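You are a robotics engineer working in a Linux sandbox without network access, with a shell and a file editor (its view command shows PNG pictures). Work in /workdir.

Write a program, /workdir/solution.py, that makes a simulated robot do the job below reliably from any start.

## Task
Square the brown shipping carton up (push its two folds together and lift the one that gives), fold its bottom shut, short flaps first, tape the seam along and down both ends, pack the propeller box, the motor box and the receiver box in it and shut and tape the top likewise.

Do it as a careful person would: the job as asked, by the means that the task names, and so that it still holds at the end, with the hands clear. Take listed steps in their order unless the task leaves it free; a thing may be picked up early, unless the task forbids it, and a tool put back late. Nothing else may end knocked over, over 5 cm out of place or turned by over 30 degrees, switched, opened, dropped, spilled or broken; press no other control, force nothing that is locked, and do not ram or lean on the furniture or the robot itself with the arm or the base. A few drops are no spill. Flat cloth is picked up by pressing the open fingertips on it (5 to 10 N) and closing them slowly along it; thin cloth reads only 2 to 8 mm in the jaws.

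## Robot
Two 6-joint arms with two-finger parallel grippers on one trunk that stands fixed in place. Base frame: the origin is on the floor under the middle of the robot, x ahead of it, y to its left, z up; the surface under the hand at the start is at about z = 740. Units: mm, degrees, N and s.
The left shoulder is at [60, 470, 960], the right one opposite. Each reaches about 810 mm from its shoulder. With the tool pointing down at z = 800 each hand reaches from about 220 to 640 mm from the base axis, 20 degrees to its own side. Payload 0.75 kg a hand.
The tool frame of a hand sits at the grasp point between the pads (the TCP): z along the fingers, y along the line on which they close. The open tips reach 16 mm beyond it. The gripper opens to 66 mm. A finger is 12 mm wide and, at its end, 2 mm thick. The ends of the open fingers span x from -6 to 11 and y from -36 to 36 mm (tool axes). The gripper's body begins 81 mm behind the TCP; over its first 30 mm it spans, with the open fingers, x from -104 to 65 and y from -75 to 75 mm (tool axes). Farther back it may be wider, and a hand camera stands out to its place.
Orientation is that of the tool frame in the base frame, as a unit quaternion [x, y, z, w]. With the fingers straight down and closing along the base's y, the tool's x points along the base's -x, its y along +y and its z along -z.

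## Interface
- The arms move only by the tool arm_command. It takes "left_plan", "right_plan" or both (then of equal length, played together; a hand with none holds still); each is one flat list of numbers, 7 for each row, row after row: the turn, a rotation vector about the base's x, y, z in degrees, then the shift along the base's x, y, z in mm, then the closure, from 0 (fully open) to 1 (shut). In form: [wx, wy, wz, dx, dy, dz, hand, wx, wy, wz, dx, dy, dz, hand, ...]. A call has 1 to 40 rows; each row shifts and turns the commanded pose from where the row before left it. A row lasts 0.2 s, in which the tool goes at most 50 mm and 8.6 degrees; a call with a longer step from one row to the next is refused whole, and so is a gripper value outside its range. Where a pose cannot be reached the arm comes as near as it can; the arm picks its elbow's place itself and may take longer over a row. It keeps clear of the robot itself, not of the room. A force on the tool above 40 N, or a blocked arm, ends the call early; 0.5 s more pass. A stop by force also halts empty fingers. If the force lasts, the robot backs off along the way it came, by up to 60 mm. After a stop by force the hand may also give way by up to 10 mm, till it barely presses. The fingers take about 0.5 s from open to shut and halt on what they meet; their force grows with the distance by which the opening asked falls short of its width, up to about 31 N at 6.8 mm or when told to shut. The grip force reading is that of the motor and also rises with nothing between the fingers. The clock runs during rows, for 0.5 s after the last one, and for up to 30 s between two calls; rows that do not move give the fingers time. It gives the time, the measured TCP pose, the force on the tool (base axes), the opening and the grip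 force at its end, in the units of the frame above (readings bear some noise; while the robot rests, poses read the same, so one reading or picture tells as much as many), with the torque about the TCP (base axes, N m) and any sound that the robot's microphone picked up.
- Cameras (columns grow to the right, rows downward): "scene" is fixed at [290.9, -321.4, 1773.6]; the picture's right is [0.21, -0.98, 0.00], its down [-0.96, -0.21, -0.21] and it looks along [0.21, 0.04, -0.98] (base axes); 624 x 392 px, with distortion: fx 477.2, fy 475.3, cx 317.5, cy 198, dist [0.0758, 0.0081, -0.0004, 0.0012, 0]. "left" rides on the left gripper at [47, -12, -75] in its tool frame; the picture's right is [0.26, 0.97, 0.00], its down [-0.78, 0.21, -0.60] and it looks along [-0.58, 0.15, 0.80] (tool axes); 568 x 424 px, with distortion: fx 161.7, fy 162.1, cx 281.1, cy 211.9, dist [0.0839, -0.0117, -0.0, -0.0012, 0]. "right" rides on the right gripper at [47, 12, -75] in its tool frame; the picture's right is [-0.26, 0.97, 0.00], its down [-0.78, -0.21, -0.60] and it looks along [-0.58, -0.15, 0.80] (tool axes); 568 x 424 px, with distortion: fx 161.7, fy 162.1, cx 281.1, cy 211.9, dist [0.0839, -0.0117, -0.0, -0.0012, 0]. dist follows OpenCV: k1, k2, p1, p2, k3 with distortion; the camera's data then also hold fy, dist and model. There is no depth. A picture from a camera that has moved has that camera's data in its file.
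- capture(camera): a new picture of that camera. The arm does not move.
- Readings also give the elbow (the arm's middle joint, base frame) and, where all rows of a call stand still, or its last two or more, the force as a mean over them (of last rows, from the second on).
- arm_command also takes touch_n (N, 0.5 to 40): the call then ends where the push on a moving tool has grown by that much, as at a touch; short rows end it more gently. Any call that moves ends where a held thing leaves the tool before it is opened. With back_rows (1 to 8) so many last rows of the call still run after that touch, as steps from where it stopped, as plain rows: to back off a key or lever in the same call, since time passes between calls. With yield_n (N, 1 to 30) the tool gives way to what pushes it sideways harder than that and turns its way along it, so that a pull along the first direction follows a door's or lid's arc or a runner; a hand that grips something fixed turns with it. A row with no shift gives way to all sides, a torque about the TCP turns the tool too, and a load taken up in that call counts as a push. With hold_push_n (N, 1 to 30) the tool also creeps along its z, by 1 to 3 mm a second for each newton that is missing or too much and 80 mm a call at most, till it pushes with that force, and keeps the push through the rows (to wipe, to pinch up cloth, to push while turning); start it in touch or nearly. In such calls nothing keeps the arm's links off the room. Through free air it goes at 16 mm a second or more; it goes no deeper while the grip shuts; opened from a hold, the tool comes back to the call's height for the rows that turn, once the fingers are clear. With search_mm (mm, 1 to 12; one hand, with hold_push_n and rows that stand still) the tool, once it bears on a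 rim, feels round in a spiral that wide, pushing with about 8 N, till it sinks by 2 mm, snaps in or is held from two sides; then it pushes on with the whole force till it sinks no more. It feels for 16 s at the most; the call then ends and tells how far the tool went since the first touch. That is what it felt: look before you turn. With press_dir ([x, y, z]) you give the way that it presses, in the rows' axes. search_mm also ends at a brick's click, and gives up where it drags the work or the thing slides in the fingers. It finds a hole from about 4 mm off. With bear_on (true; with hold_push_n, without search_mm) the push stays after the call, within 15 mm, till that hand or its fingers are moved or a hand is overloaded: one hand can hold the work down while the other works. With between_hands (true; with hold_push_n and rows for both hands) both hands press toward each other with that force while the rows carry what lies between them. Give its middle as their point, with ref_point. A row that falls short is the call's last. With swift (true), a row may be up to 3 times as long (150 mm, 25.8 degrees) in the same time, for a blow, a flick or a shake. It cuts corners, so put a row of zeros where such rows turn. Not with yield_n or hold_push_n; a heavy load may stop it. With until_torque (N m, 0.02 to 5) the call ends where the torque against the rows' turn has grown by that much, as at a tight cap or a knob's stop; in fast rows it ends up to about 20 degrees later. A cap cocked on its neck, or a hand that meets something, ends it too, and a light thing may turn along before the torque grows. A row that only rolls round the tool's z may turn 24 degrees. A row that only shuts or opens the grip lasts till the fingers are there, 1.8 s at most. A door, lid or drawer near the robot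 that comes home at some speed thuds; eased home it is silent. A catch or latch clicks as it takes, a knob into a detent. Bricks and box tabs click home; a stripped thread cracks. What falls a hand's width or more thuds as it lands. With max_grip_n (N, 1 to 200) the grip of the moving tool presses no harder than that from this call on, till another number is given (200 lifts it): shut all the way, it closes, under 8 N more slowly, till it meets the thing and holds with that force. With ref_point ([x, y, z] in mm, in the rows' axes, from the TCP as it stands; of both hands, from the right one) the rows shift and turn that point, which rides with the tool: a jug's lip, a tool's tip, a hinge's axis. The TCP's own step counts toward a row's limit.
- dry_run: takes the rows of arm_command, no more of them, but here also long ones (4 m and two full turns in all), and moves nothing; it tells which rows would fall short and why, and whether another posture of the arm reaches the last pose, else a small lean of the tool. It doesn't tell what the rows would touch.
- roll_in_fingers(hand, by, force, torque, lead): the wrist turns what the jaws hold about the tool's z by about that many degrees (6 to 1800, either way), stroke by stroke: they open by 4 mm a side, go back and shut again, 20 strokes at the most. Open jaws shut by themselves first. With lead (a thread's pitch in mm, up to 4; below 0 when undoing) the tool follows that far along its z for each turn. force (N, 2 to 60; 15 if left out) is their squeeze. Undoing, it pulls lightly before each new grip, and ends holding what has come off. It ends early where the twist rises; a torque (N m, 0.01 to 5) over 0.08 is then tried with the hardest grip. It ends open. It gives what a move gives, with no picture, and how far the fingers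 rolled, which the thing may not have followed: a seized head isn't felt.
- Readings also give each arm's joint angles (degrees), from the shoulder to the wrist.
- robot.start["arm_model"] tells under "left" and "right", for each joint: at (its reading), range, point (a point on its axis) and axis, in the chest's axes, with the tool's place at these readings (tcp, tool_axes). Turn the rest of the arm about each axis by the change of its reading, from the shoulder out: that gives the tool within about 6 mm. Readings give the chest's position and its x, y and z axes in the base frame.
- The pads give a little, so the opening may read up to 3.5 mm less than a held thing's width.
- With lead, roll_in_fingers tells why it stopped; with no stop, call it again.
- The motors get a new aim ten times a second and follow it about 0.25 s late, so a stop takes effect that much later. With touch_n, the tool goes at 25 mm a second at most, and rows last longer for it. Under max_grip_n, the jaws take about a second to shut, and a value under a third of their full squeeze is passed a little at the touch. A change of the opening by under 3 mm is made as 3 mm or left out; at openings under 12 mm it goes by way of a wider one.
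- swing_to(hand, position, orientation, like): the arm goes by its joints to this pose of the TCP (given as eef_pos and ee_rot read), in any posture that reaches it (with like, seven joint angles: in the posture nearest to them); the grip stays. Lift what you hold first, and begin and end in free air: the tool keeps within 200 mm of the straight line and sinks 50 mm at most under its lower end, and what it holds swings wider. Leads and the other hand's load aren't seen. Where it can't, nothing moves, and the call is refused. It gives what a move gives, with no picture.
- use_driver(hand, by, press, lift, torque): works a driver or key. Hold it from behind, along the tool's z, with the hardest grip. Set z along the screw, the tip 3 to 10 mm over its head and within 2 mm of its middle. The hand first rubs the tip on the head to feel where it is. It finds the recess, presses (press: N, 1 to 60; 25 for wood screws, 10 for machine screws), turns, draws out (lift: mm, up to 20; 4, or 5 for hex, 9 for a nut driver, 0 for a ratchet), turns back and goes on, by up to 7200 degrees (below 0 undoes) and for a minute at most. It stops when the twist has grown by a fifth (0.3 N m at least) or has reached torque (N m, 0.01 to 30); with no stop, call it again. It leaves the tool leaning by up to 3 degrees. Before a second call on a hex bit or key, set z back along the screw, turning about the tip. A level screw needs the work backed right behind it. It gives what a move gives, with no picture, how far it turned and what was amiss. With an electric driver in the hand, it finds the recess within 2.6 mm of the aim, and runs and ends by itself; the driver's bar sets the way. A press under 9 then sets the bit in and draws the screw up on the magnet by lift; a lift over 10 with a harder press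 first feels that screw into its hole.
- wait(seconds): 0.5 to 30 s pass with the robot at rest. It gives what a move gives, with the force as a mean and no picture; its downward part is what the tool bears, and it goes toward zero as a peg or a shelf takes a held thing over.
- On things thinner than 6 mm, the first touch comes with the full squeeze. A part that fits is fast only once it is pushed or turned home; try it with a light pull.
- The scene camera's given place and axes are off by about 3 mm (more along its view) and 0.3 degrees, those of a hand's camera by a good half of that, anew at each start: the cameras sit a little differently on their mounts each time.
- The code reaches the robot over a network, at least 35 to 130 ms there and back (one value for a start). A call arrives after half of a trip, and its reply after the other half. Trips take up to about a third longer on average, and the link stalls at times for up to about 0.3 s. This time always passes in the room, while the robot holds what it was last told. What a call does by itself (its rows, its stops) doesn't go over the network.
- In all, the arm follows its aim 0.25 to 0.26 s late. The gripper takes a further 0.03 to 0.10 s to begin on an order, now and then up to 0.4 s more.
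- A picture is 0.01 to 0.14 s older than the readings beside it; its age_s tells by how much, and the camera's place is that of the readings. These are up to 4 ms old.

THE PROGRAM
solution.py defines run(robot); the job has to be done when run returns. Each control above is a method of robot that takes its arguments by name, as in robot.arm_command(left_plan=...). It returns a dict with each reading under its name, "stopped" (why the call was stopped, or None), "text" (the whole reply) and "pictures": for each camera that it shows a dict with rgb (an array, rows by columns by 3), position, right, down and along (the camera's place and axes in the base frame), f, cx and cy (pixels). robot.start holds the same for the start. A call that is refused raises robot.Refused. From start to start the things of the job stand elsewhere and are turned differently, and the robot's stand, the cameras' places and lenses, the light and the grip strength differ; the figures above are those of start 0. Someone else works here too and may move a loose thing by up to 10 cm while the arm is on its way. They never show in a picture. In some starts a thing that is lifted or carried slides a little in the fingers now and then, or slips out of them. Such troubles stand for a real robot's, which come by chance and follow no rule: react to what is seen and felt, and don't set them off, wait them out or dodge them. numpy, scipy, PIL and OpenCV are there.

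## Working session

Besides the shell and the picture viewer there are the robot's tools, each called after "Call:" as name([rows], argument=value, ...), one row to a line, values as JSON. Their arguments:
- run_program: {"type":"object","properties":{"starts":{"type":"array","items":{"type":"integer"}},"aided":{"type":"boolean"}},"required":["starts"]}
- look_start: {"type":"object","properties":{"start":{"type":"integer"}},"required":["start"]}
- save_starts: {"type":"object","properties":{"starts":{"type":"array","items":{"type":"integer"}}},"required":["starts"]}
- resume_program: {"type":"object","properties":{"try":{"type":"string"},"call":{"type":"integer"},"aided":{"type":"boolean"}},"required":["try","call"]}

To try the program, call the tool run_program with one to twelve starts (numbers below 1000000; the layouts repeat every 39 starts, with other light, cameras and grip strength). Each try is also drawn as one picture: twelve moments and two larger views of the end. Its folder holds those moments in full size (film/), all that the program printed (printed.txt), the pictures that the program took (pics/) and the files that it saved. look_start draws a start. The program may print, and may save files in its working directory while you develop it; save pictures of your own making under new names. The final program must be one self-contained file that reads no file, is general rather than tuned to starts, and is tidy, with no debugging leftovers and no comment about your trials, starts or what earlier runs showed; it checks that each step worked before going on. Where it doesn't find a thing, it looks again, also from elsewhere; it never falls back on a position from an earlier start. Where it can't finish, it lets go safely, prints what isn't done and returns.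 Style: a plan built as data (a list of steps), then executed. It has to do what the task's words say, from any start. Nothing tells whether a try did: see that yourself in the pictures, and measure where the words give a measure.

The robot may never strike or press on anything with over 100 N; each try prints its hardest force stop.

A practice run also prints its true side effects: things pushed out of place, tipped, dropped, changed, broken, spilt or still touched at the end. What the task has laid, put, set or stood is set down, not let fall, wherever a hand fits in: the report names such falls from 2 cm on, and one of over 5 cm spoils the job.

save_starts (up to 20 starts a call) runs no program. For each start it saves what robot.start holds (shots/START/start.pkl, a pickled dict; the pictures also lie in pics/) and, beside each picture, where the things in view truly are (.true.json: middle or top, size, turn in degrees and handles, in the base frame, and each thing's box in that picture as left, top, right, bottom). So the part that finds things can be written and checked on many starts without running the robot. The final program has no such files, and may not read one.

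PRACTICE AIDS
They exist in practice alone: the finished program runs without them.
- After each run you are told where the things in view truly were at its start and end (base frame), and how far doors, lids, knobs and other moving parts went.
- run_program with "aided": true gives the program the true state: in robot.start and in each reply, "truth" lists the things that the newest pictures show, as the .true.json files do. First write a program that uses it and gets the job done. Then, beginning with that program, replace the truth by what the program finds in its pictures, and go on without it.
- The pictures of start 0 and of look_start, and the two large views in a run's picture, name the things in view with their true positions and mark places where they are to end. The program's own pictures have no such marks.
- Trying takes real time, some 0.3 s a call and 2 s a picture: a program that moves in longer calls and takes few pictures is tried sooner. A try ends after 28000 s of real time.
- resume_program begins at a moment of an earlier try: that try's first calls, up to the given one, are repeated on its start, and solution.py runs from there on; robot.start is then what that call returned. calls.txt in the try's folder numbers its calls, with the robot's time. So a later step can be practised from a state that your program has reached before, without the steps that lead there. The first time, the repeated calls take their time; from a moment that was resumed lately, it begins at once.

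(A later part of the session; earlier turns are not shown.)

View /tmp/tails.png

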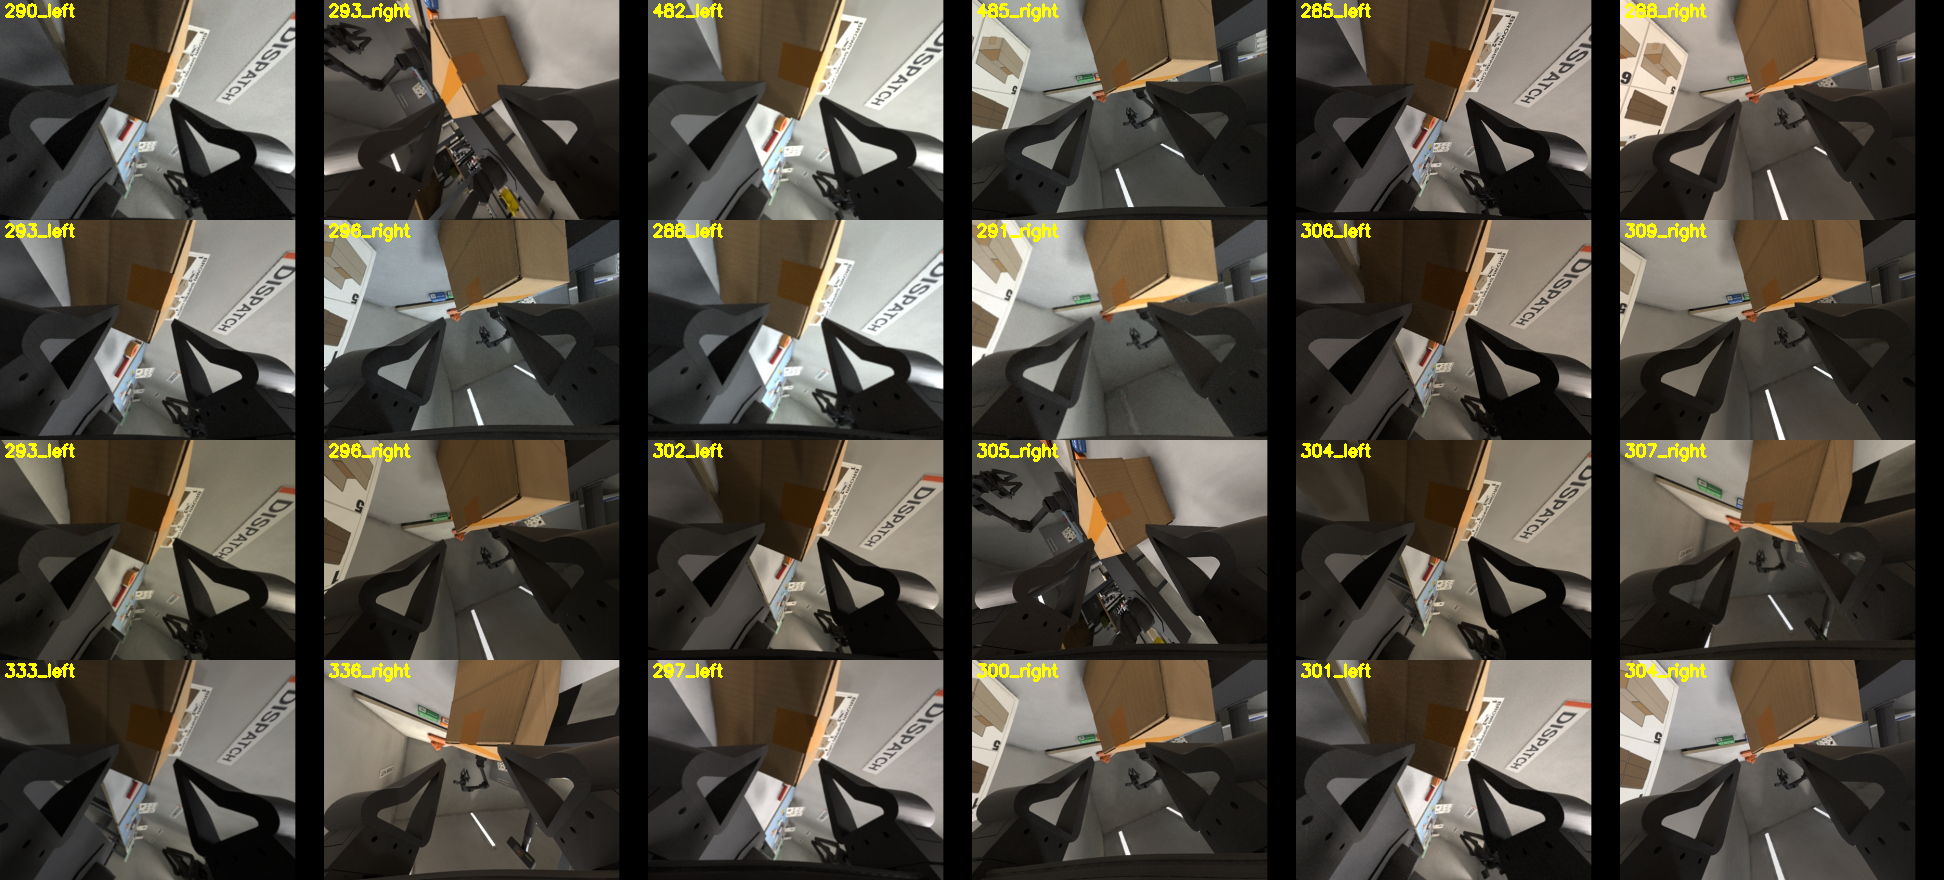

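View /tmp/in.png

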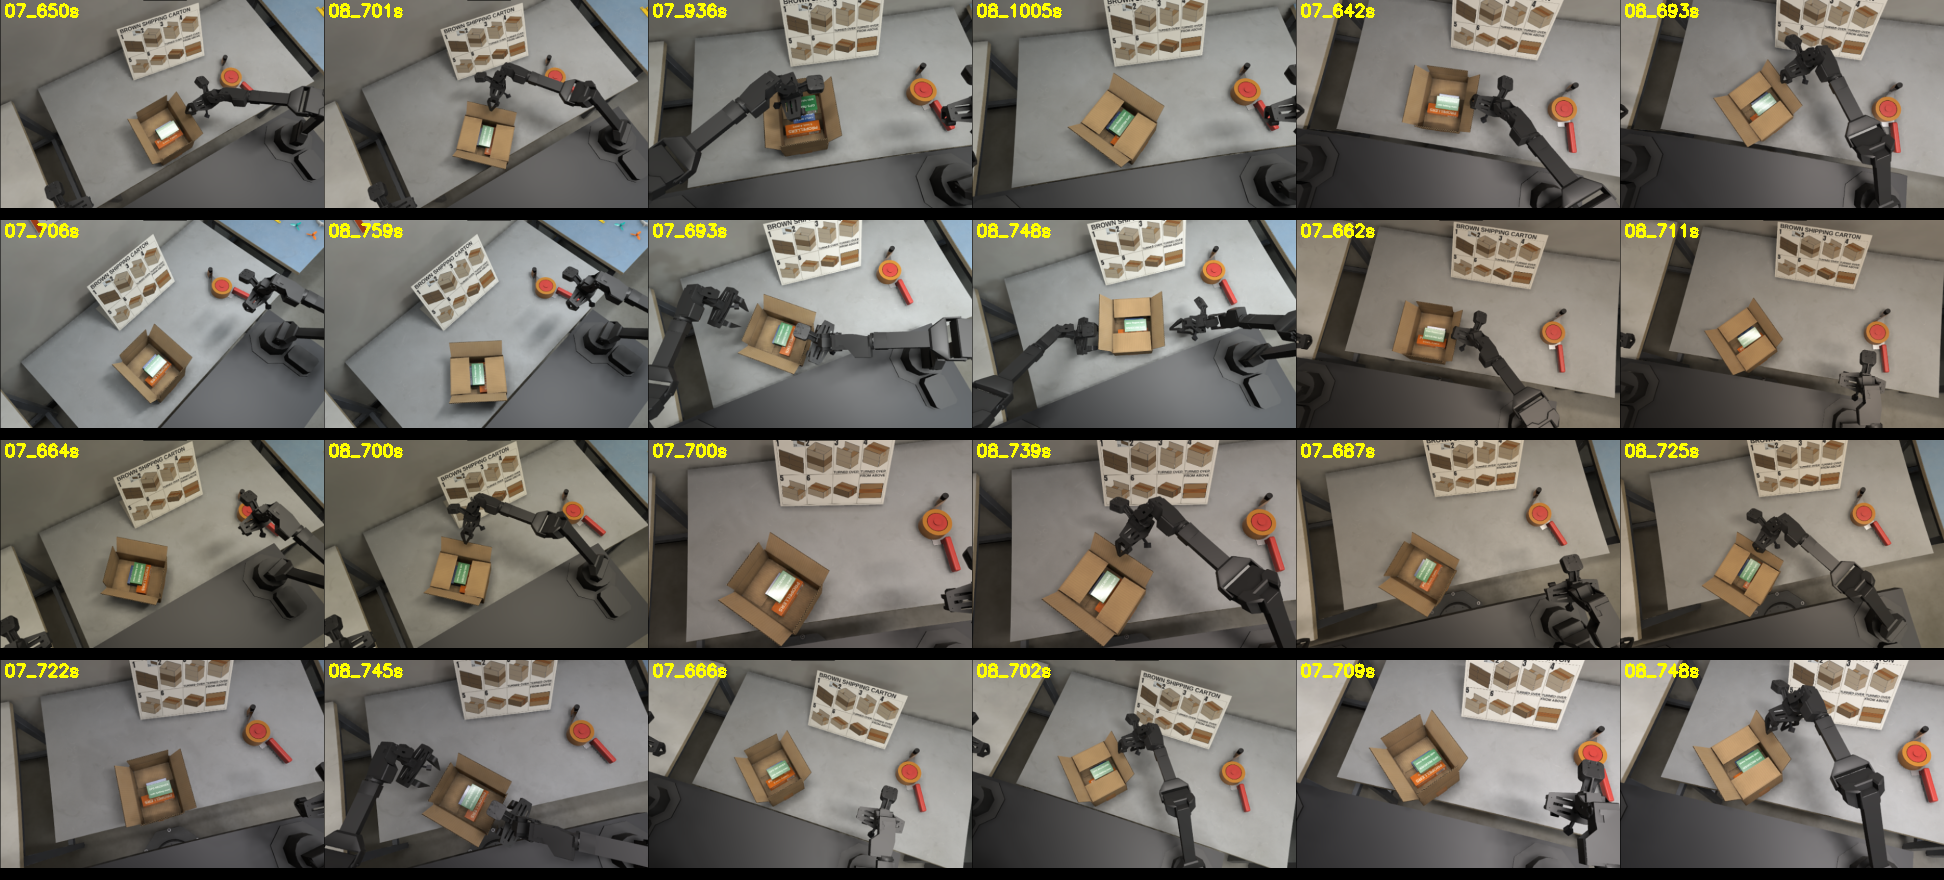

